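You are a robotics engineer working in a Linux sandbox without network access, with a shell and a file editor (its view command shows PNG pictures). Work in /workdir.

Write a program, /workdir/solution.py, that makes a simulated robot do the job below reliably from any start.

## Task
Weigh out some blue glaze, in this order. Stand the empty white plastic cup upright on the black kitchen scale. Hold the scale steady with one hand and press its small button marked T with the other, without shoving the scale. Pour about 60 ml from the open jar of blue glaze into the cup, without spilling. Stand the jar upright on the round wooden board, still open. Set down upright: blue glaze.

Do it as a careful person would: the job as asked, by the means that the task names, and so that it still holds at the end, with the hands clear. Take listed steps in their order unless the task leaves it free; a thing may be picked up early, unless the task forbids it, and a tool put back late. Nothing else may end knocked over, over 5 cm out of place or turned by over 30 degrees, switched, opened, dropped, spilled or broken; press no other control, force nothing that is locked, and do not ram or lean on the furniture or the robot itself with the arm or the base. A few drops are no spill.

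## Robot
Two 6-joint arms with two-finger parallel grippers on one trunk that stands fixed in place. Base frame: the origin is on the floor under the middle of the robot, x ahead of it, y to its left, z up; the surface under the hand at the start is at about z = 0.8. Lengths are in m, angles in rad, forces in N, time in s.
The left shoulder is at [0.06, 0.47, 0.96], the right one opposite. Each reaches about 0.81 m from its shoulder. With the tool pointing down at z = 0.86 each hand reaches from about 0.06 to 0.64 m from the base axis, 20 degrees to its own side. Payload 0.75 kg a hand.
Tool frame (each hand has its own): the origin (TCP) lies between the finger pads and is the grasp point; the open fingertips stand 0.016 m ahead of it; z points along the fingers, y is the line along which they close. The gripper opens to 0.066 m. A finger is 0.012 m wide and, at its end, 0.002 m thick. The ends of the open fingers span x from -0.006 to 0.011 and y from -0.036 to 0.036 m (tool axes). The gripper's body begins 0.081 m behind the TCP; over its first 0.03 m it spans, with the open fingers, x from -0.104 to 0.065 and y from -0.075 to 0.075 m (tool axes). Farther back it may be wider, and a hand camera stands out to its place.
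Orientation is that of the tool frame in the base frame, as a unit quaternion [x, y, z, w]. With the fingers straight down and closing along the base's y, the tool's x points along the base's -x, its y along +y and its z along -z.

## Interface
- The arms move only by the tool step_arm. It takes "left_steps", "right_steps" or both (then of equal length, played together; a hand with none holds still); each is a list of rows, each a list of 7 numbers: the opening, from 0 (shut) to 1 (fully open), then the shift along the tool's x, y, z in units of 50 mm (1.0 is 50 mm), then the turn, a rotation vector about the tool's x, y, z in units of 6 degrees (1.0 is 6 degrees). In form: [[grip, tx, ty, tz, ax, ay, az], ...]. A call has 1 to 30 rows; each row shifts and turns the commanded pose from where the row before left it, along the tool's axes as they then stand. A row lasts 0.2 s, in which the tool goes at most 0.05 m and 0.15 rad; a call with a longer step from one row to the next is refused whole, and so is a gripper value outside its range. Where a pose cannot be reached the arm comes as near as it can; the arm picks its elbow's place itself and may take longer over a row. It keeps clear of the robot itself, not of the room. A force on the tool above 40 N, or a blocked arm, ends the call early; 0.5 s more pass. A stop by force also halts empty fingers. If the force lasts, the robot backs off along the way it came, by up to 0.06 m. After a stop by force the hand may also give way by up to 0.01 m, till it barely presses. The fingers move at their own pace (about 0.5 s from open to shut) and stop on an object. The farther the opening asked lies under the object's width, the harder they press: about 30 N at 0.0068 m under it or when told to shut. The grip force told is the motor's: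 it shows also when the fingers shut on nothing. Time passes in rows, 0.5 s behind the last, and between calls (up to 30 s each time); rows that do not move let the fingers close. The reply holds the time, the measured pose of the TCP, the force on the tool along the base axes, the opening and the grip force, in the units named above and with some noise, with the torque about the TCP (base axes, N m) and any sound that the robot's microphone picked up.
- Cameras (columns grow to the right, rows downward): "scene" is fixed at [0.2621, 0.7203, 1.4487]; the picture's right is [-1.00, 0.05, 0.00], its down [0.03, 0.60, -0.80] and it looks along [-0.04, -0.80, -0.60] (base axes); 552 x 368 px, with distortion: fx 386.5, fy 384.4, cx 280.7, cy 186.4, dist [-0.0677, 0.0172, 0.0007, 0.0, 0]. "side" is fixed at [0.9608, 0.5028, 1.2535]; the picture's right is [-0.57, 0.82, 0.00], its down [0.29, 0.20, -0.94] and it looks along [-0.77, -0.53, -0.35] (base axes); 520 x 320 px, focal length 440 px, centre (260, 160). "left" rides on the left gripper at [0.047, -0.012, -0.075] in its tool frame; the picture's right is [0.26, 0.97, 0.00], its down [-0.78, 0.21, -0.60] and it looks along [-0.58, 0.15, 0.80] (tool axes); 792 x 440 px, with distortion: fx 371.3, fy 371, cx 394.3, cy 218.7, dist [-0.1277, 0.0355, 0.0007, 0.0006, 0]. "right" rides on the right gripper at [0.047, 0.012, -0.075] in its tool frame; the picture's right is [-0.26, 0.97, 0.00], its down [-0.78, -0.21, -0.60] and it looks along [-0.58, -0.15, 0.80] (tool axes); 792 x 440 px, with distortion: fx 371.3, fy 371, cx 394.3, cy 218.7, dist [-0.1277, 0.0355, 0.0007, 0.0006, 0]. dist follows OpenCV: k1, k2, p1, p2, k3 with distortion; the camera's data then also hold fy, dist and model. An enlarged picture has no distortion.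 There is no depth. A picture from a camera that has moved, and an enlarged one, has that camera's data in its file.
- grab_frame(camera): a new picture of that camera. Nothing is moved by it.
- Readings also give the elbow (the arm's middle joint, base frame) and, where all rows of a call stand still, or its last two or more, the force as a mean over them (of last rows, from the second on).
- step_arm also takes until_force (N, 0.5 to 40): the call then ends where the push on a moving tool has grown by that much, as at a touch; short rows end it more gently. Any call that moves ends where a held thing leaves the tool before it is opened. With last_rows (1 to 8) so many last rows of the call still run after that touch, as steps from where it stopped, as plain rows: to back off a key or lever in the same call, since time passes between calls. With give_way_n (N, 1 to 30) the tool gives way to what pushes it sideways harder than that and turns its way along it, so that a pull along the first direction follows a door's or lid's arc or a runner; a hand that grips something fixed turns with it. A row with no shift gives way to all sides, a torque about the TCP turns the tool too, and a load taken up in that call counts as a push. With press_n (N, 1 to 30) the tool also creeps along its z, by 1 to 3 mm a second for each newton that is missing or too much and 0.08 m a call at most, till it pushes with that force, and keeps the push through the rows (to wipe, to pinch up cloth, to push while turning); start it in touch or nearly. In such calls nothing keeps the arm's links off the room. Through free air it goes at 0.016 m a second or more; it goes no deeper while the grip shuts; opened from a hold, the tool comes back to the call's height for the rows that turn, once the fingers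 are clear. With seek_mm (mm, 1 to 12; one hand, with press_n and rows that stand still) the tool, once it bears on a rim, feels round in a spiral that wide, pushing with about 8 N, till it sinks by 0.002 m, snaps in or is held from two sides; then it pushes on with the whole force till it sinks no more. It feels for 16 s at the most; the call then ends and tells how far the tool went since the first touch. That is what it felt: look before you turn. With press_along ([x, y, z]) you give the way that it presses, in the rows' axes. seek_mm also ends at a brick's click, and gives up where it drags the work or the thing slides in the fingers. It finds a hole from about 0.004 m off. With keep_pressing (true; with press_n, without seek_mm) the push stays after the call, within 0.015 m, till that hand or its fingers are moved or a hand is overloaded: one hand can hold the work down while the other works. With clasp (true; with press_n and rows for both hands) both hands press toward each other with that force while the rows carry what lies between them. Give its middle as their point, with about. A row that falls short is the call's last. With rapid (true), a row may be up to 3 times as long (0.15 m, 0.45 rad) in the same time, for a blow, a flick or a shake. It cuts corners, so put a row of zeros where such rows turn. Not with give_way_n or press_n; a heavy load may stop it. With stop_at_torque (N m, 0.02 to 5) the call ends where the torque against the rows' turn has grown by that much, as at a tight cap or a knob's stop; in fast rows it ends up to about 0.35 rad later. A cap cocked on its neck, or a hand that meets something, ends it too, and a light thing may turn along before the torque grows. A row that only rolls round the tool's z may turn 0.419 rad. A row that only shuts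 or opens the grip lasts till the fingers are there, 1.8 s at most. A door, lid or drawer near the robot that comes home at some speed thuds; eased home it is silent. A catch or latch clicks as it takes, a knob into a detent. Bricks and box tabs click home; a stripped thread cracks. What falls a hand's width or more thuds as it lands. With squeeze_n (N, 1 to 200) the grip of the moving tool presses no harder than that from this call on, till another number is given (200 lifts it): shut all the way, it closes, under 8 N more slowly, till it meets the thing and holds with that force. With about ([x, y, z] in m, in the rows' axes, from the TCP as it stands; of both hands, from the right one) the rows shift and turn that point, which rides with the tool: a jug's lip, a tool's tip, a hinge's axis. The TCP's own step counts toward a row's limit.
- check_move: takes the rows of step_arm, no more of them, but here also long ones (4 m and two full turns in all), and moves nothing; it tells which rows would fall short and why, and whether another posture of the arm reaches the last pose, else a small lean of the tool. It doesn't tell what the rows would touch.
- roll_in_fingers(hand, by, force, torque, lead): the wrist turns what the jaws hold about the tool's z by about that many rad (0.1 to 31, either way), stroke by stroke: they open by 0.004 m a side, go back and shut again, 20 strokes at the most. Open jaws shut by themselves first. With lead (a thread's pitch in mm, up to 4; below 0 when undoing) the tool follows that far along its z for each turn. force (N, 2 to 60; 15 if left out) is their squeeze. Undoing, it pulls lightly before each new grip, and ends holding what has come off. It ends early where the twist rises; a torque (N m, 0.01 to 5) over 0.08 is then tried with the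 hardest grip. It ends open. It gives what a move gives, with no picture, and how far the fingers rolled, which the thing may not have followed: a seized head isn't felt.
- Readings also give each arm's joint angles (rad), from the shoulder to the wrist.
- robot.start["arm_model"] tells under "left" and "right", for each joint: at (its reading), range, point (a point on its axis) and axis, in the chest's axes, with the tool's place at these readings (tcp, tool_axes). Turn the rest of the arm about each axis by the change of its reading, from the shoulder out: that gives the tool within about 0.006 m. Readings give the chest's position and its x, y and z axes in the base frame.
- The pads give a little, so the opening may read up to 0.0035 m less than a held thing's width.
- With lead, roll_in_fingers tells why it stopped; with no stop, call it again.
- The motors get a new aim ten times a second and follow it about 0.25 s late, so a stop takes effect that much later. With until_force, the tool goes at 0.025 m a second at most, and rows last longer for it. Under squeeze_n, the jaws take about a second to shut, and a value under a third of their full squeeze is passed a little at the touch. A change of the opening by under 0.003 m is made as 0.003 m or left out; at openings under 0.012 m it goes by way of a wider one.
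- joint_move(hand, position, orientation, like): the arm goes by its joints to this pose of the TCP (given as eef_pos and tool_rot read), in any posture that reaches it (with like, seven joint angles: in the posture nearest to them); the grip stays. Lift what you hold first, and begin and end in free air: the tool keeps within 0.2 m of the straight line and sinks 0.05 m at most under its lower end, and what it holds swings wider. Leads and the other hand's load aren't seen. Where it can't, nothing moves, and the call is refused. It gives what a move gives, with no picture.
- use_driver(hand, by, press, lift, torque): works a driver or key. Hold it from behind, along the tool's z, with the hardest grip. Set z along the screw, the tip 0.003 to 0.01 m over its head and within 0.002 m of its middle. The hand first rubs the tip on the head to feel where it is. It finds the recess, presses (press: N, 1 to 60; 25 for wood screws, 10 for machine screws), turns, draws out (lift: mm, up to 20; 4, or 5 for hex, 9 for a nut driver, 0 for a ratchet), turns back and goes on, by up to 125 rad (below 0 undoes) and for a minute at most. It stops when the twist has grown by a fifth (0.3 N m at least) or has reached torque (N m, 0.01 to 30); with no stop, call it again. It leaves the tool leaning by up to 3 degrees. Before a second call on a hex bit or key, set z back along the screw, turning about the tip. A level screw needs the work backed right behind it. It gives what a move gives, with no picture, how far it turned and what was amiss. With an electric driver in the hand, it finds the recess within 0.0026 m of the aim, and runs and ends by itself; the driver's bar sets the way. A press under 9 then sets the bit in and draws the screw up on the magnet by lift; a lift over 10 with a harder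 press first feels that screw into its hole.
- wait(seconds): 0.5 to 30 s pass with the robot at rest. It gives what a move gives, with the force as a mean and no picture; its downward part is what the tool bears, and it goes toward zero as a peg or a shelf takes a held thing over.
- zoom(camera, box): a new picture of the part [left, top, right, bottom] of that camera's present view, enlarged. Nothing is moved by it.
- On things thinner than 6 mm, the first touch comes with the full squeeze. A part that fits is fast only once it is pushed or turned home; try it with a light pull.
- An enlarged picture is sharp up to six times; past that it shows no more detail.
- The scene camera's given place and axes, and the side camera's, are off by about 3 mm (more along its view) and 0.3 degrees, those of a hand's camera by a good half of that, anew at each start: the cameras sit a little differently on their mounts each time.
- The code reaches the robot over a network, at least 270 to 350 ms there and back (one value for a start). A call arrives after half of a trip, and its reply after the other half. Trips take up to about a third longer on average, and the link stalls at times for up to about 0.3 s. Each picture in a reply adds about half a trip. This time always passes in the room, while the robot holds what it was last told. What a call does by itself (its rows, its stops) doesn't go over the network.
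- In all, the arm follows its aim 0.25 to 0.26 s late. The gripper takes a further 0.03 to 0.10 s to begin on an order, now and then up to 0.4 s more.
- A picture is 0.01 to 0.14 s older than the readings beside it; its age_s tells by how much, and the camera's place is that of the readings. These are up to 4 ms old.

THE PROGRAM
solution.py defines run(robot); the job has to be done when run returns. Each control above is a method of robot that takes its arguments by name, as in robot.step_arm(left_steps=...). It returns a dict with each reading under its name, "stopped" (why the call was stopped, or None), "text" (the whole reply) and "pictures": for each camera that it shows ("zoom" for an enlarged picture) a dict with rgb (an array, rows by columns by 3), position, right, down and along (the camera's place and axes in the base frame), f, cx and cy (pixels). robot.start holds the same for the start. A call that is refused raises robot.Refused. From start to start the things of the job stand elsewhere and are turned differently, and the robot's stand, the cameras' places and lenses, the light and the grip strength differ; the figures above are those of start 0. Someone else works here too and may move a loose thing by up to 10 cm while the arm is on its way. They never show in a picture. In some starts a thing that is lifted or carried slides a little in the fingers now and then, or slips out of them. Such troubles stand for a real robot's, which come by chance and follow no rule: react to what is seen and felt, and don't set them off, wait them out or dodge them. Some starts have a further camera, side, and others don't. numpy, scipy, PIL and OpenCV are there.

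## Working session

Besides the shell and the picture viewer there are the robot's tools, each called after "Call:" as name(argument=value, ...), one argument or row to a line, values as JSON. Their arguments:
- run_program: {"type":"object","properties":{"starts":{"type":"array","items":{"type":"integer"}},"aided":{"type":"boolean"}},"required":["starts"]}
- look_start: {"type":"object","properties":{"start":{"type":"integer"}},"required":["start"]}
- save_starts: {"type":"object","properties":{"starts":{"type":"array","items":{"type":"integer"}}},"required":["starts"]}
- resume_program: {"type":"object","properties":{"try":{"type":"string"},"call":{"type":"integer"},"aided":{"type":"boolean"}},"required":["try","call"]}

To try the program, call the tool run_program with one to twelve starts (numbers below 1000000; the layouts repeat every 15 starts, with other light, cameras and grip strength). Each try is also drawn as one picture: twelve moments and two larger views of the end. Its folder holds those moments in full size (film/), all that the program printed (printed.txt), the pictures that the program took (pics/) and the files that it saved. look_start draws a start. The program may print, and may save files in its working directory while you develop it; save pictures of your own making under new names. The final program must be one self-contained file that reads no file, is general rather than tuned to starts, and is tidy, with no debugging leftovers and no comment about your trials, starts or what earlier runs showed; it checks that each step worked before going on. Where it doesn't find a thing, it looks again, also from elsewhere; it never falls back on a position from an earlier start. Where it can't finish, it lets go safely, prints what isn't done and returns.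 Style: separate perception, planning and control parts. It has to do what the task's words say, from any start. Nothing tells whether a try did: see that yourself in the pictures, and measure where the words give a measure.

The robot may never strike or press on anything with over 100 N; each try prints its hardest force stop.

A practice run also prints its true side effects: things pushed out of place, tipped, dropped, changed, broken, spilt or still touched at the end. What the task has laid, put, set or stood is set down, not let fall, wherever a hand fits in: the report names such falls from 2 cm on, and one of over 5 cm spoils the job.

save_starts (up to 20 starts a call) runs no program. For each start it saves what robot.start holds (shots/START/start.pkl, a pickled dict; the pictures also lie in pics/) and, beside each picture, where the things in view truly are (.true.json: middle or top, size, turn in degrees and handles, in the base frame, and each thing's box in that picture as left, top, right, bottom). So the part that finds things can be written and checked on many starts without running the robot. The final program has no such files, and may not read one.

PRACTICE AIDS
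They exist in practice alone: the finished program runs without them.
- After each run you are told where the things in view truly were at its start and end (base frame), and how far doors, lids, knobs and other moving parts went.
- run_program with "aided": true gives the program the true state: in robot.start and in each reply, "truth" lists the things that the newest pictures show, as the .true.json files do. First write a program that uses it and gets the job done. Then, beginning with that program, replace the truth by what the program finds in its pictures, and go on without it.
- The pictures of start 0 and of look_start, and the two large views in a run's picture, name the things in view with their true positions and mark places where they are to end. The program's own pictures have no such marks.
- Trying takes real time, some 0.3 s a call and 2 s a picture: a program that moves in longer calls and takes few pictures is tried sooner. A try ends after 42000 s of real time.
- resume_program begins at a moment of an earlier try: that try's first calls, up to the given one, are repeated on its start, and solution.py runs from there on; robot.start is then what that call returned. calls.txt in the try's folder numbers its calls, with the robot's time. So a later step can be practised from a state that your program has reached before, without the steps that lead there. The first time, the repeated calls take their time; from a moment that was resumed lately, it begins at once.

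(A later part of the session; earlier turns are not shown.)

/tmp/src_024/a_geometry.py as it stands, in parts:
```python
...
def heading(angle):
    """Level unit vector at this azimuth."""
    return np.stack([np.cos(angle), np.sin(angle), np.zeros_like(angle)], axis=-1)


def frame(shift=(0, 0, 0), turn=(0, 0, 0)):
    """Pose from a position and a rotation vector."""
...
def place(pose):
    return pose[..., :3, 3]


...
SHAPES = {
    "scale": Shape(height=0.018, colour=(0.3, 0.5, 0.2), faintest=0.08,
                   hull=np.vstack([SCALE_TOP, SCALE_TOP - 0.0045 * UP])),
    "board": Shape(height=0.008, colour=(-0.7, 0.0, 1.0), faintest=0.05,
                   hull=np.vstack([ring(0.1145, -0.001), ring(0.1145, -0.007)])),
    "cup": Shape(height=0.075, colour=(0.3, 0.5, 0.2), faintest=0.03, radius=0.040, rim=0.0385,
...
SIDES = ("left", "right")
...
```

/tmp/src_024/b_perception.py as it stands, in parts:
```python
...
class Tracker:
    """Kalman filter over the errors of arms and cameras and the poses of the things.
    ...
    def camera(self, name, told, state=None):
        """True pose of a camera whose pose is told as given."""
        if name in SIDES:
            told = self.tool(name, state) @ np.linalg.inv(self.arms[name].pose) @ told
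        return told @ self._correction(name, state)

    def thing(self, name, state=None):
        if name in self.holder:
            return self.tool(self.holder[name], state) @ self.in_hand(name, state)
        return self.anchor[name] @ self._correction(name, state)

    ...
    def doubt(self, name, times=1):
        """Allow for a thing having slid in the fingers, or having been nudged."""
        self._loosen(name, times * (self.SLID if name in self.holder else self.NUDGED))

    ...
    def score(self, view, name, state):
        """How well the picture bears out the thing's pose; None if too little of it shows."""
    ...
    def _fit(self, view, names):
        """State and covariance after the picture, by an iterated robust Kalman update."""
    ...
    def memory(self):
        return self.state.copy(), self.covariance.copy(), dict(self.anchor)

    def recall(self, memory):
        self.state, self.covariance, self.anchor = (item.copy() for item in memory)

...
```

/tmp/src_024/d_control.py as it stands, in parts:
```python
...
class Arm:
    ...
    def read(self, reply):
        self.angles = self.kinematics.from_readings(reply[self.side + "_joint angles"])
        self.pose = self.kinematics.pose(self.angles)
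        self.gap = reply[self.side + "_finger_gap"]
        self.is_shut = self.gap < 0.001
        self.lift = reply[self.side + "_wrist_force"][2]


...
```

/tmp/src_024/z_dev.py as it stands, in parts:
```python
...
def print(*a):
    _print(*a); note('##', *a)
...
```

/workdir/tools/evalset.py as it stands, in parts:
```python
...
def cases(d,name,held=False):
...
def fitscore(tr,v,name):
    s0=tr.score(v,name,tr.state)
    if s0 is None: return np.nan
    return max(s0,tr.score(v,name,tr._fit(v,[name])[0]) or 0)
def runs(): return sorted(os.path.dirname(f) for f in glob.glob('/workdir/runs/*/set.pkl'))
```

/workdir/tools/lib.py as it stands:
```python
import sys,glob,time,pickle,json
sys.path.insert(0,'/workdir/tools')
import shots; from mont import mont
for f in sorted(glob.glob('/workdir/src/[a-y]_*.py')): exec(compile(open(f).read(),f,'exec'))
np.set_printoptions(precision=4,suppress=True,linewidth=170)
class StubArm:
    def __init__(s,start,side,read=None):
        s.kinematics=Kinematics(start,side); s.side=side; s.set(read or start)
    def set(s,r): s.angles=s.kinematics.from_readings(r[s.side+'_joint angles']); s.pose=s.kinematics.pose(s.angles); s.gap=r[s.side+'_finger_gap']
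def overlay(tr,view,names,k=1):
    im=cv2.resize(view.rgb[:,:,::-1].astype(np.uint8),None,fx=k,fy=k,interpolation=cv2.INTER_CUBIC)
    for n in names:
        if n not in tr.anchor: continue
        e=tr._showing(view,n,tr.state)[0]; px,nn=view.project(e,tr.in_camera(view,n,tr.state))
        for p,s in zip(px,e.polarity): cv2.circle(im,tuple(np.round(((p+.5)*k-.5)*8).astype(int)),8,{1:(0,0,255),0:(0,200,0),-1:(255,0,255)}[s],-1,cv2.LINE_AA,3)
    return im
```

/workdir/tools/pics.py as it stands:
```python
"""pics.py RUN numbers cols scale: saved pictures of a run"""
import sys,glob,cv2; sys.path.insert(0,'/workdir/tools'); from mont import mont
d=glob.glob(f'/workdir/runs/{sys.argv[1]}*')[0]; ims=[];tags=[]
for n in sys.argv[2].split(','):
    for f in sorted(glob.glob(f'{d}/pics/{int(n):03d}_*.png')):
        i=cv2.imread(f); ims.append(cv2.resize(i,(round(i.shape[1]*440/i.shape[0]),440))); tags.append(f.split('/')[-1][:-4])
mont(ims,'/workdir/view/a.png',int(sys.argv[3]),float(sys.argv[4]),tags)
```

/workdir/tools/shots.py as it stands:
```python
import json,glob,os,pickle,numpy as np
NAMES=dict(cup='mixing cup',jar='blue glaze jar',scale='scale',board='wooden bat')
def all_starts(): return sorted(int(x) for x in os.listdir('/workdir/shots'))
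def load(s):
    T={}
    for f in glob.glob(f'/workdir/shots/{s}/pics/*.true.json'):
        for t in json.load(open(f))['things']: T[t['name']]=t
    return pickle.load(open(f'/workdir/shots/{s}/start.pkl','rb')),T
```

```bash
cd /workdir/runs/024_start61730; cat printed.txt; head -5 calls.txt | cut -c1-300; wc -l calls.txt; sed -n 60,135p calls.txt | cut -c1-170; ls pics | wc -l
```

```text
Setback: the left arm fell short (stopped in row 3 (left hand): the force on the tool passed its limit at 40 N (the readings are from after the stop); the commanded pose is now the measured one).
Setback: the left arm fell short (stopped in row 3 (left hand): the force on the tool passed its limit at 40 N (the readings are from after the stop); the commanded pose is now the measured one).
Setback: the left arm fell short (stopped in row 3 (left hand): the force on the tool passed its limit at 40 N (the readings are from after the stop); the commanded pose is now the measured one).
Setback: the right arm fell short (stopped in row 8 (right hand): the held thing left the tool; the commanded pose is now the measured one).
Setback: the right arm fell short (stopped in row 1 (right hand): the force on the tool passed its limit at 52 N (the readings are from after the stop); the commanded pose is now the measured one).
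Done: the scale shows 61 g of glaze.
1 0.2 s grab_frame
2 5.7 s zoom
3 6.2 s grab_frame
4 7.3 s zoom
5 7.9 s grab_frame
322 calls.txt
60 133.1 s step_arm
61 133.4 s zoom
62 134.0 s zoom
63 137.7 s step_arm
64 138.0 s grab_frame
65 138.6 s zoom
66 139.2 s zoom
67 141.5 s step_arm
68 142.7 s step_arm
69 143.7 s step_arm
70 144.0 s grab_frame
71 144.6 s zoom
72 145.1 s zoom
73 147.4 s step_arm
74 148.8 s step_arm
75 151.6 s step_arm
76 151.9 s zoom
77 152.5 s zoom
78 153.1 s zoom
79 156.1 s step_arm
80 156.4 s zoom
81 156.9 s zoom
82 160.6 s step_arm
83 160.9 s grab_frame
84 161.5 s zoom
85 162.1 s zoom
86 164.2 s step_arm
87 165.2 s step_arm
88 166.2 s step_arm
89 166.5 s grab_frame
90 167.1 s zoom
91 167.7 s zoom
92 170.0 s step_arm
93 171.4 s step_arm
94 174.3 s step_arm
95 174.6 s zoom
96 175.2 s zoom
97 175.8 s zoom
98 178.7 s step_arm
99 179.1 s zoom
100 179.6 s zoom
101 183.4 s step_arm
102 183.7 s grab_frame
103 184.3 s zoom
104 184.9 s zoom
105 187.2 s step_arm
106 188.2 s step_arm
107 189.3 s step_arm
108 189.6 s grab_frame
109 190.2 s zoom
110 190.8 s zoom
111 193.1 s step_arm
112 193.4 s grab_frame
113 194.0 s zoom
114 194.6 s zoom
115 198.1 s step_arm
116 199.1 s step_arm
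117 201.6 s step_arm
118 201.9 s zoom
119 202.5 s zoom
120 208.3 s step_arm
121 208.7 s zoom
122 209.3 s zoom
123 211.1 s step_arm
124 212.3 s step_arm
125 213.4 s step_arm
126 214.4 s step_arm
127 215.4 s step_arm
128 216.4 s step_arm
129 216.8 s zoom
130 218.3 s step_arm
131 219.5 s step_arm
132 222.5 s step_arm
133 222.8 s grab_frame
134 223.6 s zoom
135 224.1 s zoom
336
```

```bash
cd /workdir/runs/024_start61730; ls; ls pics | grep png | tr '\n' ' '
```

```text
calls.txt
film
film.png
pics
printed.txt
solution.py
000_left.png 000_right.png 000_scene.png 000_side.png 001_scene.png 002_zoom.png 004_scene.png 005_zoom.png 006_scene.png 007_zoom.png 008_zoom.png 009_zoom.png 010_scene.png 011_zoom.png 019_left.png 022_left.png 027_left.png 030_left.png 035_right.png 040_right.png 042_right.png 047_right.png 048_zoom.png 049_zoom.png 052_zoom.png 055_left.png 060_left.png 061_zoom.png 062_zoom.png 063_left.png 064_zoom.png 065_zoom.png 070_zoom.png 071_zoom.png 072_zoom.png 073_left.png 074_zoom.png 076_zoom.png 078_zoom.png 079_zoom.png 082_left.png 083_zoom.png 084_zoom.png 088_left.png 089_zoom.png 090_zoom.png 095_zoom.png 096_zoom.png 097_zoom.png 100_zoom.png 101_zoom.png 103_left.png 104_zoom.png 106_zoom.png 110_left.png 111_zoom.png 112_zoom.png 117_zoom.png 118_zoom.png 119_zoom.png 121_zoom.png 122_zoom.png 125_left.png 126_zoom.png 127_zoom.png 131_left.png 132_zoom.png 133_zoom.png 136_left.png 137_zoom.png 138_zoom.png 142_zoom.png 143_zoom.png 146_zoom.png 147_zoom.png 154_zoom.png 159_left.png 160_zoom.png 161_zoom.png 163_zoom.png 164_zoom.png 169_right.png 174_left.png 176_right.png 178_left.png 187_left.png 199_zoom.png 200_zoom.png 201_zoom.png 202_zoom.png 203_zoom.png 204_zoom.png 208_zoom.png 211_right.png 216_right.png 220_right.png 224_zoom.png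 225_zoom.png 226_zoom.png 227_zoom.png 231_zoom.png 232_left.png 233_right.png 236_zoom.png 237_zoom.png 241_zoom.png 243_right.png 244_zoom.png 247_right.png 248_zoom.png 252_right.png 253_zoom.png 254_zoom.png 256_right.png 260_zoom.png 261_zoom.png 263_zoom.png 264_zoom.png 265_zoom.png 269_right.png 271_right.png 273_right.png 277_zoom.png 278_zoom.png 279_zoom.png 282_zoom.png 283_left.png 285_left.png 286_left.png 288_left.png 289_left.png 291_zoom.png 292_left.png 294_zoom.png 295_left.png 298_zoom.png 299_left.png 301_zoom.png 302_left.png 304_zoom.png 305_left.png 307_zoom.png 308_left.png 310_zoom.png 311_left.png 313_zoom.png 314_left.png 316_zoom.png 317_left.png 319_zoom.png 320_left.png 324_zoom.png 325_left.png 328_zoom.png 329_left.png 332_zoom.png 333_left.png 336_zoom.png 338_zoom.png 341_zoom.png 344_zoom.png 345_right.png 346_zoom.png 354_right.png 355_zoom.png 360_right.png 361_zoom.png 362_zoom.png 
```

```bash
cd /workdir; python3 tools/pics.py 024_start61730 52,55,60,61,62,63,64,65,70,71,72,73 4 0.5; sed -n 40,60p runs/024_start61730/calls.txt | tr '\n' ';'
```

```text
40 112.5 s step_arm;41 112.8 s grab_frame;42 115.1 s step_arm;43 116.1 s step_arm;44 117.1 s step_arm;45 117.4 s grab_frame;46 118.0 s zoom;47 118.6 s zoom;48 119.2 s grab_frame;49 119.8 s zoom;50 120.4 s zoom;51 122.7 s step_arm;52 124.0 s step_arm;53 126.8 s step_arm;54 127.2 s zoom;55 127.8 s zoom;56 128.3 s zoom;57 128.9 s grab_frame;58 129.5 s zoom;59 130.1 s zoom;60 133.1 s step_arm;
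```

View /workdir/view/a.png

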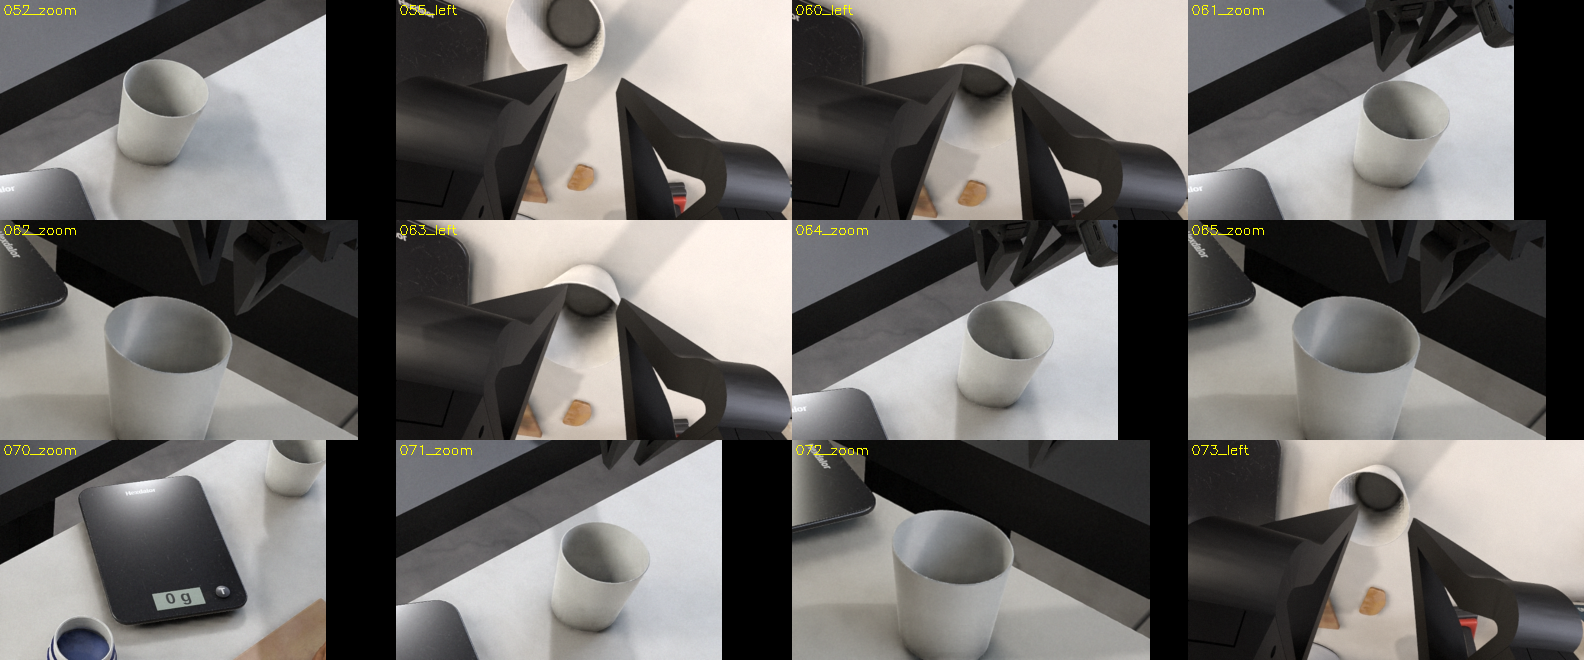

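```bash
cd /workdir; sed -n 168,240p runs/024_start61730/calls.txt | tr '\n' ';'; python3 tools/pics.py 024_start61730 208,211,216,220,224,225,226,227,231,232,233,236,237,241,243,244,247,248,252,256 5 0.42; cat tools/evalset.py tools/mkset.py
```

```text
168 285.9 s step_arm;169 286.2 s zoom;170 286.9 s zoom;171 287.5 s zoom;172 287.9 s zoom;173 288.6 s zoom;174 289.1 s zoom;175 293.9 s step_arm;176 298.3 s step_arm;177 298.6 s zoom;178 301.0 s step_arm;179 304.9 s step_arm;180 305.2 s grab_frame;181 308.1 s step_arm;182 309.1 s step_arm;183 310.1 s step_arm;184 310.4 s grab_frame;185 313.0 s step_arm;186 314.0 s step_arm;187 315.0 s step_arm;188 315.3 s grab_frame;189 318.6 s step_arm;190 320.1 s step_arm;191 322.2 s step_arm;192 322.5 s zoom;193 323.1 s zoom;194 323.7 s zoom;195 324.3 s zoom;196 331.1 s step_arm;197 332.4 s step_arm;198 332.8 s zoom;199 333.4 s grab_frame;200 334.6 s grab_frame;201 338.0 s step_arm;202 339.2 s step_arm;203 339.6 s zoom;204 340.1 s zoom;205 346.4 s step_arm;206 350.1 s step_arm;207 350.5 s zoom;208 355.7 s step_arm;209 356.0 s grab_frame;210 357.1 s zoom;211 359.5 s step_arm;212 360.5 s step_arm;213 360.8 s grab_frame;214 361.7 s zoom;215 364.1 s step_arm;216 365.5 s step_arm;217 367.1 s step_arm;218 367.4 s grab_frame;219 368.1 s zoom;220 368.7 s zoom;221 369.4 s grab_frame;222 375.6 s step_arm;223 376.6 s step_arm;224 379.0 s step_arm;225 379.4 s zoom;226 379.9 s zoom;227 384.2 s step_arm;228 384.5 s zoom;229 385.1 s zoom;230 385.9 s zoom;231 388.2 s step_arm;232 392.2 s step_arm;233 392.5 s grab_frame;234 395.0 s step_arm;235 395.3 s grab_frame;236 397.8 s step_arm;237 398.1 s grab_frame;238 401.6 s step_arm;239 403.1 s step_arm;240 405.1 s step_arm;import os; os.environ['OMP_NUM_THREADS']=os.environ['OPENBLAS_NUM_THREADS']='1'
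exec(open('/workdir/tools/lib.py').read()); cv2.setNumThreads(1)
from multiprocessing import Pool
def cases(d,name,held=False):
    D=pickle.load(open(d+'/log.pkl','rb')); S=pickle.load(open(d+'/set.pkl','rb')); arms={h:StubArm(D['start'],h) for h in SIDES}
    tr=Tracker(arms,[c for c in D['start']['pictures'] if c not in SIDES]); seen=[]
    for r in S:
        if name not in r['names'] or r['search'] or (name in r['holder'])!=held: continue
        key=(r['camera'],np.r_[r['arms']['left'][0],r['arms']['right'][0]]); pic=list(D['log'][r['n']-1][2]['pictures'].values())[0]
        key=(r['camera']+str('dist' in pic),key[1])
        if any(k==key[0] and np.abs(q-key[1]).max()<.25 for k,q in seen): continue
        for h in SIDES: arms[h].angles,arms[h].gap=r['arms'][h]; arms[h].pose=arms[h].kinematics.pose(arms[h].angles)
        tr.recall(r['memory']); tr.holder=dict(r['holder']); tr.last_looked=dict(r['last'])
        t=r['truth'].get(shots.NAMES[name])
        if t is None or np.linalg.norm(carry(tr.thing(name),-UP[None]*SHAPES[name].height/2)[0]-t['centre'])>.015: continue
        seen.append(key); v=View(r['camera'],dict(pic,rgb=cv2.imdecode(pic['rgb'],1))); tr._let_time_pass([name]); v.mask_out(tr.camera(v.camera,v.pose),tr.blockers(v.camera))
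        yield tr,v,r
def fitscore(tr,v,name):
    s0=tr.score(v,name,tr.state)
    if s0 is None: return np.nan
    return max(s0,tr.score(v,name,tr._fit(v,[name])[0]) or 0)
def runs(): return sorted(os.path.dirname(f) for f in glob.glob('/workdir/runs/*/set.pkl'))
"""mkset.py RUN: replay a run with its own solution.py and keep the tracker's prior at each observe"""
import os,sys,glob,pickle,copy
os.environ['OMP_NUM_THREADS']=os.environ['OPENBLAS_NUM_THREADS']='1'
d=glob.glob(f'/workdir/runs/{sys.argv[1]}*')[0]
src=open('/workdir/tools/replay.py').read().split("if __name__")[0].replace("sorted(glob.glob('/workdir/src/[a-z]_*.py'))","[d+'/solution.py']").replace("os.chdir('/tmp')","os.makedirs('/tmp/w'+name,exist_ok=True); os.chdir('/tmp/w'+name)")
exec(src); cv2.setNumThreads(1); out=[]; f=Tracker.observe
def g(tr,view,names,*a):
    rec=dict(n=SPY.n,camera=view.camera,names=list(names),search=bool(a),memory=tr.memory(),holder=dict(tr.holder),last=dict(tr.last_looked),arms={h:(x.angles,x.gap) for h,x in tr.arms.items()},truth=copy.deepcopy(_T))
    r=f(tr,view,names,*a); rec['ok']=list(r); out.append(rec); return r
Tracker.observe=g
replay(sys.argv[1]); pickle.dump(out,open(d+'/set.pkl','wb')); _print(d,len(out),SPY.n)
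```

View /workdir/view/a.png

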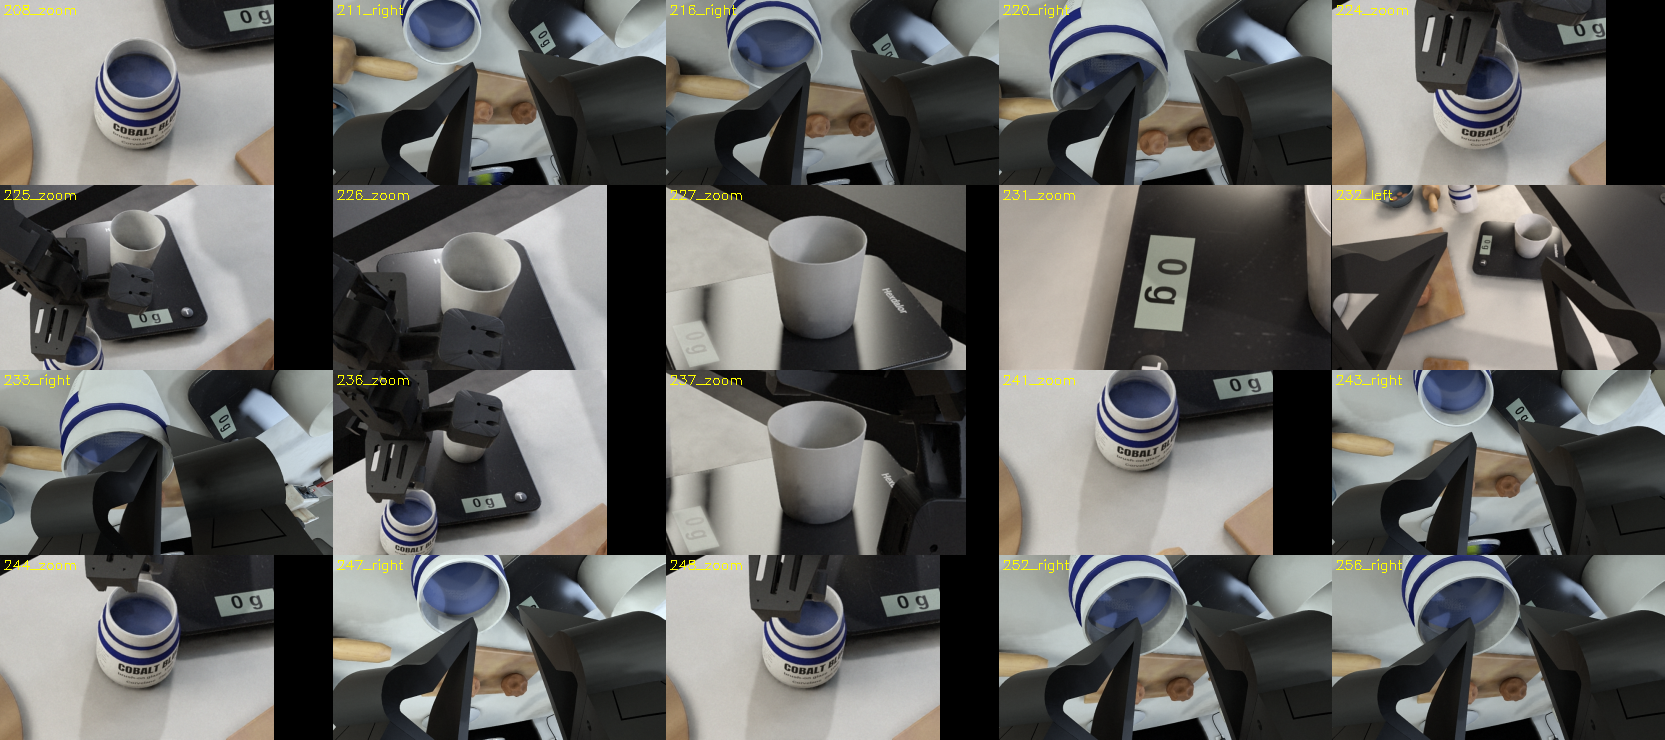

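```bash
cd /workdir; cat tools/lib.py; ls runs/*/set.pkl; cat > /tmp/t30.py <<'E'
exec(open('/workdir/tools/evalset.py').read())
def work(d):
    rng=np.random.default_rng(1); out=[]
    for name in SHAPES:
        for tr,v,r in cases(d,name):
            if v.camera in SIDES and rng.random()<.5: continue
            mem=tr.memory(); P=tr.thing(name); s=fitscore(tr,v,name)
            kind=v.camera if v.camera not in SIDES else 'hand'+('' if v.distortion.any() else 'Z')
            out.append((name,kind,0,0,s,0,d,r['n']))
            eye=place(tr.camera(v.camera,v.pose)); az=np.arctan2(*(place(P)-eye)[1::-1])
            for k in range(3):
                tr.recall(mem); dist=rng.uniform(.012,.07); a=az+np.pi*rng.integers(2)+rng.normal()*.25
                tr.anchor[name]=frame(dist*heading(a))@tr.anchor[name]; tr.doubt(name,5 if name in ('scale','board') else 8)
                s0=tr.score(v,name,tr.state)
                if s0 is None: continue
                st=tr._fit(v,[name])[0]; s=max(s0,tr.score(v,name,st) or 0)
                out.append((name,kind,1,dist,s,np.linalg.norm(place(tr.thing(name,st)-P)),d,r['n']))
            tr.recall(mem)
    return out
if __name__=='__main__':
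    with Pool(2) as p: R=sum(p.map(work,runs()[-12:]),[])
    pickle.dump(R,open('/tmp/t30.pkl','wb'))
    for name in SHAPES:
        for kind in ('scene','side','hand','handZ'):
            t=np.array([x[4] for x in R if x[:3]==(name,kind,0)]); t=t[~np.isnan(t)]
            f=np.array([x[4] for x in R if x[:3]==(name,kind,1) and x[5]>.008])
            if len(t) and len(f): print(name,kind,len(t),'true',np.percentile(t,[0,5,15,50]).round(2),len(f),'false',np.percentile(f,[50,85,95,100]).round(2),'pass',(f>Tracker.CONVINCING[name]).mean().round(2))
E
time python3 /tmp/t30.py
```

```text
import sys,glob,time,pickle,json
sys.path.insert(0,'/workdir/tools')
import shots; from mont import mont
for f in sorted(glob.glob('/workdir/src/[a-y]_*.py')): exec(compile(open(f).read(),f,'exec'))
np.set_printoptions(precision=4,suppress=True,linewidth=170)
class StubArm:
    def __init__(s,start,side,read=None):
        s.kinematics=Kinematics(start,side); s.side=side; s.set(read or start)
    def set(s,r): s.angles=s.kinematics.from_readings(r[s.side+'_joint angles']); s.pose=s.kinematics.pose(s.angles); s.gap=r[s.side+'_finger_gap']
def overlay(tr,view,names,k=1):
    im=cv2.resize(view.rgb[:,:,::-1].astype(np.uint8),None,fx=k,fy=k,interpolation=cv2.INTER_CUBIC)
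    for n in names:
        if n not in tr.anchor: continue
        e=tr._showing(view,n,tr.state)[0]; px,nn=view.project(e,tr.in_camera(view,n,tr.state))
        for p,s in zip(px,e.polarity): cv2.circle(im,tuple(np.round(((p+.5)*k-.5)*8).astype(int)),8,{1:(0,0,255),0:(0,200,0),-1:(255,0,255)}[s],-1,cv2.LINE_AA,3)
    return im
runs/018_start0/set.pkl
runs/018_start1/set.pkl
runs/018_start3/set.pkl
runs/018_start4/set.pkl
runs/018_start5/set.pkl
runs/021_start10/set.pkl
runs/021_start6/set.pkl
runs/021_start7/set.pkl
runs/021_start8/set.pkl
runs/021_start9/set.pkl
runs/022_start11/set.pkl
runs/022_start12/set.pkl
runs/022_start13/set.pkl
runs/022_start14/set.pkl
runs/022_start17/set.pkl
runs/022_start21/set.pkl
runs/023_start23/set.pkl
runs/023_start24/set.pkl
runs/023_start29/set.pkl
runs/023_start31/set.pkl
runs/023_start34/set.pkl
runs/023_start36/set.pkl
scale scene 74 true [0.72 0.79 0.83 0.88] 181 false [0.14 0.29 0.37 0.44] pass 0.0
scale side 3 true [0.62 0.64 0.67 0.8 ] 9 false [0.75 0.83 0.83 0.84] pass 0.56
scale hand 101 true [0.63 0.72 0.83 0.9 ] 257 false [0.3  0.86 0.93 0.95] pass 0.37
scale handZ 32 true [0.59 0.61 0.65 0.89] 56 false [0.2  0.3  0.37 0.38] pass 0.0
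board scene 26 true [0.57 0.59 0.62 0.77] 34 false [0.05 0.15 0.25 0.37] pass 0.0
board side 2 true [0.74 0.75 0.76 0.79] 3 false [0.07 0.11 0.13 0.14] pass 0.0
board hand 31 true [0.3  0.46 0.62 0.76] 88 false [0.26 0.59 0.75 0.82] pass 0.26
cup scene 59 true [0.65 0.7  0.73 0.81] 64 false [0.19 0.3  0.36 0.4 ] pass 0.06
cup hand 66 true [0.04 0.26 0.56 0.82] 137 false [0.21 0.44 0.67 0.85] pass 0.21
jar scene 24 true [0.55 0.61 0.62 0.7 ] 49 false [0.19 0.31 0.34 0.38] pass 0.04
jar hand 67 true [0.14 0.37 0.49 0.65] 153 false [0.26 0.57 0.67 0.76] pass 0.37
real	3m16.906s
user	5m52.207s
sys	0m13.777s
```

```bash
cd /workdir; cat runs/024_start123459/printed.txt | cut -c1-150; tail -75 runs/024_start123459/calls.txt | tr '\n' ';'; ls runs/024_start123459/pics | grep png | tail -48 | tr '\n' ' '; echo; grep -E "grasp|pour az|tip_jar|move right" runs/025_start123459/out.txt | tail -32 | cut -c1-170
```

```text
Setback: the left hand's camera does not make out the scale.
Setback: the right arm does not reach that far.
Setback: found no safe way to pour.
Setback: found no safe way to pour.
Setback: found no safe way to pour.
Setback: found no safe way to pour.
Not done (found no safe way to pour): pour the glaze; stand the jar on the board.
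153 300.2 s zoom;154 305.3 s step_arm;155 306.8 s step_arm;156 307.1 s zoom;157 307.8 s grab_frame;158 315.3 s step_arm;159 315.7 s grab_frame;160 316.7 s grab_frame;161 320.6 s step_arm;162 321.0 s grab_frame;163 322.0 s grab_frame;164 324.0 s step_arm;165 324.4 s zoom;166 325.0 s grab_frame;167 327.1 s step_arm;168 327.5 s zoom;169 328.1 s grab_frame;170 330.2 s step_arm;171 330.5 s zoom;172 331.2 s grab_frame;173 333.3 s step_arm;174 333.6 s zoom;175 334.2 s grab_frame;176 336.2 s step_arm;177 336.5 s zoom;178 337.1 s grab_frame;179 339.1 s step_arm;180 339.4 s zoom;181 340.1 s grab_frame;182 342.1 s step_arm;183 342.4 s zoom;184 343.1 s grab_frame;185 345.0 s step_arm;186 345.4 s zoom;187 346.2 s grab_frame;188 348.2 s step_arm;189 348.6 s zoom;190 349.2 s grab_frame;191 351.5 s step_arm;192 353.3 s wait;193 353.6 s zoom;194 354.3 s grab_frame;195 356.2 s step_arm;196 358.0 s wait;197 358.3 s zoom;198 359.0 s grab_frame;199 360.9 s step_arm;200 362.8 s wait;201 363.1 s zoom;202 363.7 s grab_frame;203 365.4 s step_arm;204 367.2 s wait;205 367.6 s zoom;206 372.1 s step_arm;207 372.4 s zoom;208 373.1 s zoom;209 373.8 s zoom;210 374.4 s zoom;211 375.0 s zoom;212 375.6 s zoom;213 376.2 s zoom;214 376.8 s zoom;215 382.3 s step_arm;216 387.4 s step_arm;217 389.0 s step_arm;218 390.0 s step_arm;219 391.1 s step_arm;220 392.3 s step_arm;221 393.3 s step_arm;222 394.4 s step_arm;223 395.4 s step_arm;224 397.5 s step_arm;225 398.7 s step_arm;226 401.8 s step_arm;227 405.2 s step_arm;160_zoom.png 161_zoom.png 163_zoom.png 167_right.png 171_right.png 175_right.png 180_left.png 181_zoom.png 182_zoom.png 185_zoom.png 186_left.png 189_left.png 190_left.png 192_left.png 193_left.png 195_zoom.png 196_left.png 198_zoom.png 199_left.png 201_zoom.png 202_left.png 205_zoom.png 206_left.png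 208_zoom.png 209_left.png 211_zoom.png 212_left.png 214_zoom.png 215_left.png 217_zoom.png 218_left.png 220_zoom.png 221_left.png 225_zoom.png 226_left.png 229_zoom.png 230_left.png 233_zoom.png 234_left.png 237_zoom.png 240_zoom.png 241_zoom.png 242_zoom.png 243_zoom.png 244_zoom.png 245_zoom.png 246_zoom.png 247_zoom.png 
[9 t=18.5] move right (240 -360 1080) lean 0 err (-0 -3 1) q (31 -28 113 0 95 -4)
[53 t=130.7] move right (301 -70 1081) lean 43 err (-4 4 -4) q (43 18 73 43 90 37)
[56 t=144.3] move right (322 27 1026) lean 43 err (-1 -0 -2) q (77 34 56 -41 80 -103)
[58 t=148.3] move right (287 -134 1039) lean 52 err (-2 -0 0) q (74 -10 120 -56 47 -56)
[60 t=152.8] move right (415 -173 993) lean 34 err (4 -2 3) q (34 4 105 23 41 -134)
[64 t=162.2] move right (240 -360 1080) lean 0 err (1 0 1) q (31 -28 112 1 94 -2)
[65 t=162.2] grasp ('cup', 'scale', False) left grip (-124 124 -7)
[105 t=230.7] move right (249 -14 907) lean 13 err (-1 1 -1) q (71 25 86 -8 58 -134)
[127 t=266.4] move right (240 -360 1080) lean 0 err (-1 -1 2) q (31 -28 112 1 94 -2)
[132 t=272.6] grasp ('jar', 'board', True) right grip (120 124 -32) cpu 1.1
[134 t=279.3] move right (260 -152 952) lean 22 err (-1 0 -0) q (69 3 111 -23 61 48)
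[147 t=294.0] pour az 150
[152 t=311.2] move right (405 19 998) lean 20 err (-1 -0 -6) q (59 41 42 -10 79 -1)
[155 t=316.6] tip_jar 24.0 -> 24.1 lip (-5 1 88)
[158 t=320.1] tip_jar 27.1 -> 27.0 lip (-4 4 92)
[161 t=323.4] tip_jar 29.9 -> 30.1 lip (-6 3 89)
[164 t=326.4] tip_jar 33.1 -> 33.2 lip (-6 4 81)
[167 t=329.3] tip_jar 36.3 -> 36.0 lip (-4 2 90)
[170 t=332.5] tip_jar 39.0 -> 39.2 lip (-5 4 79)
[173 t=335.4] tip_jar 42.3 -> 42.4 lip (-6 5 71)
[176 t=338.6] tip_jar 45.4 -> 45.2 lip (-6 1 68)
[179 t=341.6] tip_jar 48.2 -> 48.4 lip (-5 3 65)
[182 t=344.6] tip_jar 51.4 -> 51.4 lip (-6 3 54)
[185 t=347.7] tip_jar 54.3 -> 54.0 lip (-6 3 56)
[188 t=350.6] tip_jar 57.6 -> 58.0 lip (-4 5 49)
[192 t=355.4] tip_jar 61.5 -> 61.4 lip (-6 3 44)
[196 t=359.9] tip_jar 63.0 -> 63.1 lip (-5 3 44)
[199 t=369.3] tip_jar 0.0 -> 0.8 lip (-5 2 109)
[204 t=384.9] move right (310 -341 916) lean 18 err (-1 -0 3) q (40 -4 125 -19 64 79)
[222 t=407.9] move right (240 -360 1080) lean 0 err (-1 -1 2) q (31 -28 112 1 95 -2)
```

```bash
cd /workdir; python3 tools/pics.py 024_start123459 175,180,189,192,196,215,226,229,230,233,234,237,240,241,246,247 4 0.5
```

```text
(no output)
```

View /workdir/view/a.png

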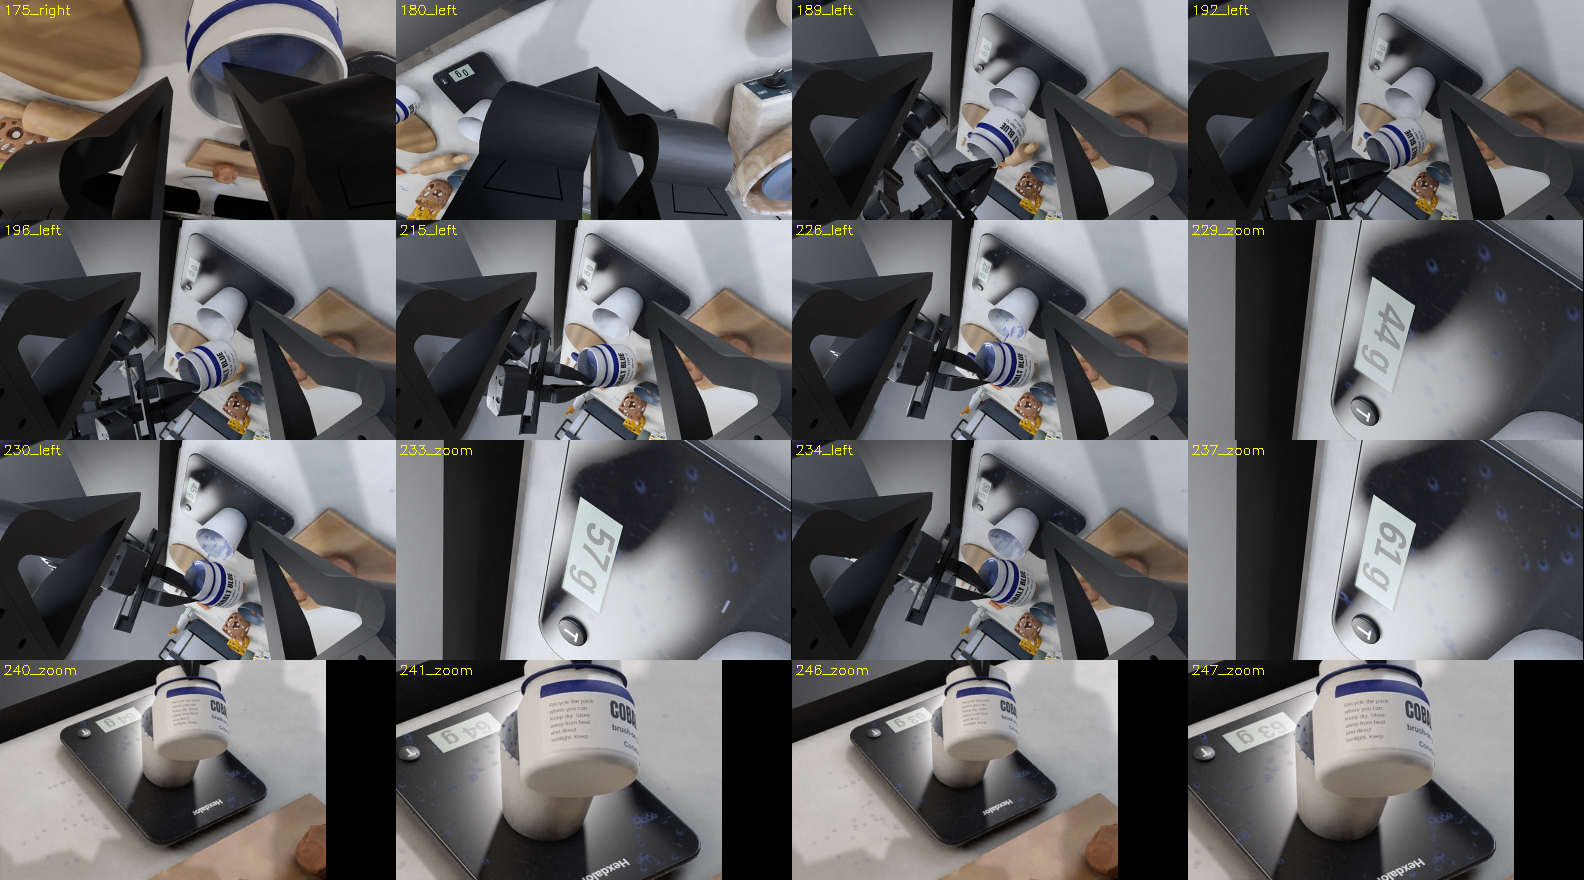

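```bash
cd /workdir; cat > /tmp/t31.py <<'E'
import re,glob,collections,numpy as np
R=collections.defaultdict(list)
for f in sorted(glob.glob('/workdir/runs/02[1235]_*/out.txt')):
    for l in open(f):
        m=re.match(r'\[\d+ t=[\d.]+\] observe (sceneZ|sideZ|leftZ|rightZ|left|right) (.*)',l)
        if not m: continue
        cam=m[1].replace('left','hand').replace('right','hand')
        for n,bad,s,e,t in re.findall(r'(scale|board|cup|jar)(!?) (-?[\d.]+)\(([^)]*)\)( tilt)?',m[2]):
            e=np.linalg.norm([float(x) for x in e.split()])
            R[cam,n,bool(t),e<15].append(float(s))
for k in sorted(R):
    v=np.array(R[k]); print(k,len(v),np.percentile(v,[0,2,10,50,90,100]).round(2))
E
python3 /tmp/t31.py; python3 tools/pics.py 024_start2710 0 4 0.3; cat runs/024_start2710/printed.txt; tail -48 runs/024_start2710/calls.txt | tr '\n' ';'; ls runs/024_start2710/pics | grep png | tail -30 | tr '\n' ' '
```

```text
('hand', 'board', False, np.True_) 255 [0.   0.18 0.47 0.73 0.86 0.9 ]
('hand', 'cup', False, np.False_) 4 [-0.1  -0.1  -0.09 -0.05  0.    0.01]
('hand', 'cup', False, np.True_) 475 [0.   0.24 0.62 0.8  0.88 0.94]
('hand', 'cup', True, np.True_) 3 [0.89 0.89 0.89 0.89 0.92 0.93]
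('hand', 'jar', False, np.True_) 249 [0.01 0.21 0.45 0.66 0.76 0.87]
('hand', 'jar', True, np.True_) 272 [0.02 0.1  0.46 0.64 0.77 0.85]
('hand', 'scale', False, np.False_) 8 [-0.04 -0.04 -0.03 -0.    0.04  0.1 ]
('hand', 'scale', False, np.True_) 625 [0.1  0.37 0.6  0.87 0.92 0.95]
('handZ', 'board', False, np.True_) 4 [0.7  0.71 0.74 0.86 0.88 0.89]
('handZ', 'scale', False, np.False_) 14 [0.17 0.17 0.18 0.28 0.77 0.87]
('handZ', 'scale', False, np.True_) 319 [0.38 0.43 0.59 0.87 0.91 0.93]
('sceneZ', 'board', False, np.False_) 4 [0.08 0.08 0.08 0.1  0.17 0.19]
('sceneZ', 'board', False, np.True_) 101 [-0.01  0.1   0.27  0.71  0.84  0.87]
('sceneZ', 'cup', False, np.False_) 11 [0.01 0.01 0.01 0.12 0.2  0.27]
('sceneZ', 'cup', False, np.True_) 141 [0.33 0.57 0.64 0.79 0.9  0.95]
('sceneZ', 'cup', True, np.True_) 38 [0.62 0.63 0.64 0.78 0.89 0.91]
('sceneZ', 'jar', False, np.False_) 3 [0.17 0.17 0.19 0.28 0.28 0.28]
('sceneZ', 'jar', False, np.True_) 60 [0.55 0.61 0.63 0.72 0.8  0.82]
('sceneZ', 'jar', True, np.True_) 117 [0.   0.16 0.4  0.58 0.75 0.89]
('sceneZ', 'scale', False, np.False_) 27 [0.07 0.08 0.15 0.29 0.6  0.61]
('sceneZ', 'scale', False, np.True_) 192 [-0.34 -0.1   0.18  0.84  0.91  0.94]
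('sideZ', 'board', False, np.False_) 1 [0.28 0.28 0.28 0.28 0.28 0.28]
('sideZ', 'board', False, np.True_) 10 [0.52 0.52 0.52 0.72 0.77 0.78]
('sideZ', 'cup', False, np.False_) 4 [-0.05 -0.05 -0.05 -0.02 -0.01 -0.01]
('sideZ', 'cup', False, np.True_) 2 [0.72 0.72 0.74 0.8  0.87 0.89]
('sideZ', 'cup', True, np.True_) 2 [0.7  0.7  0.71 0.74 0.76 0.77]
('sideZ', 'jar', False, np.True_) 1 [0.63 0.63 0.63 0.63 0.63 0.63]
('sideZ', 'jar', True, np.True_) 2 [0.52 0.52 0.54 0.6  0.66 0.68]
('sideZ', 'scale', False, np.False_) 16 [0.   0.01 0.03 0.18 0.3  0.32]
('sideZ', 'scale', False, np.True_) 44 [-0.1  -0.09 -0.07  0.13  0.56  0.84]
Setback: the right arm fell short (stopped in row 11 (right hand): the held thing left the tool; the commanded pose is now the measured one).
Done: the scale shows 61 g of glaze.
168 313.1 s grab_frame;169 315.1 s step_arm;170 315.5 s zoom;171 316.4 s grab_frame;172 318.4 s step_arm;173 318.8 s zoom;174 319.6 s grab_frame;175 321.6 s step_arm;176 322.1 s zoom;177 322.8 s grab_frame;178 324.7 s step_arm;179 325.1 s zoom;180 325.8 s grab_frame;181 327.9 s step_arm;182 328.3 s zoom;183 329.0 s grab_frame;184 330.9 s step_arm;185 332.8 s wait;186 333.2 s zoom;187 333.9 s grab_frame;188 335.9 s step_arm;189 337.8 s wait;190 338.3 s zoom;191 339.0 s grab_frame;192 340.8 s step_arm;193 342.6 s wait;194 343.2 s zoom;195 350.0 s step_arm;196 350.4 s zoom;197 356.8 s step_arm;198 357.1 s zoom;199 364.1 s step_arm;200 370.6 s step_arm;201 371.0 s zoom;202 371.6 s grab_frame;203 373.7 s step_arm;204 375.0 s step_arm;205 376.1 s step_arm;206 377.1 s step_arm;207 378.3 s step_arm;208 378.7 s grab_frame;209 380.3 s step_arm;210 381.6 s step_arm;211 384.6 s step_arm;212 385.0 s grab_frame;213 385.8 s zoom;214 386.5 s zoom;215 390.2 s step_arm;190_left.png 192_zoom.png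 193_left.png 195_zoom.png 196_left.png 199_zoom.png 200_left.png 202_zoom.png 203_left.png 205_zoom.png 206_left.png 208_zoom.png 209_left.png 211_zoom.png 212_left.png 214_zoom.png 216_left.png 219_zoom.png 220_left.png 223_zoom.png 224_left.png 227_zoom.png 230_zoom.png 232_zoom.png 236_zoom.png 237_right.png 243_right.png 247_right.png 248_zoom.png 249_zoom.png 
```

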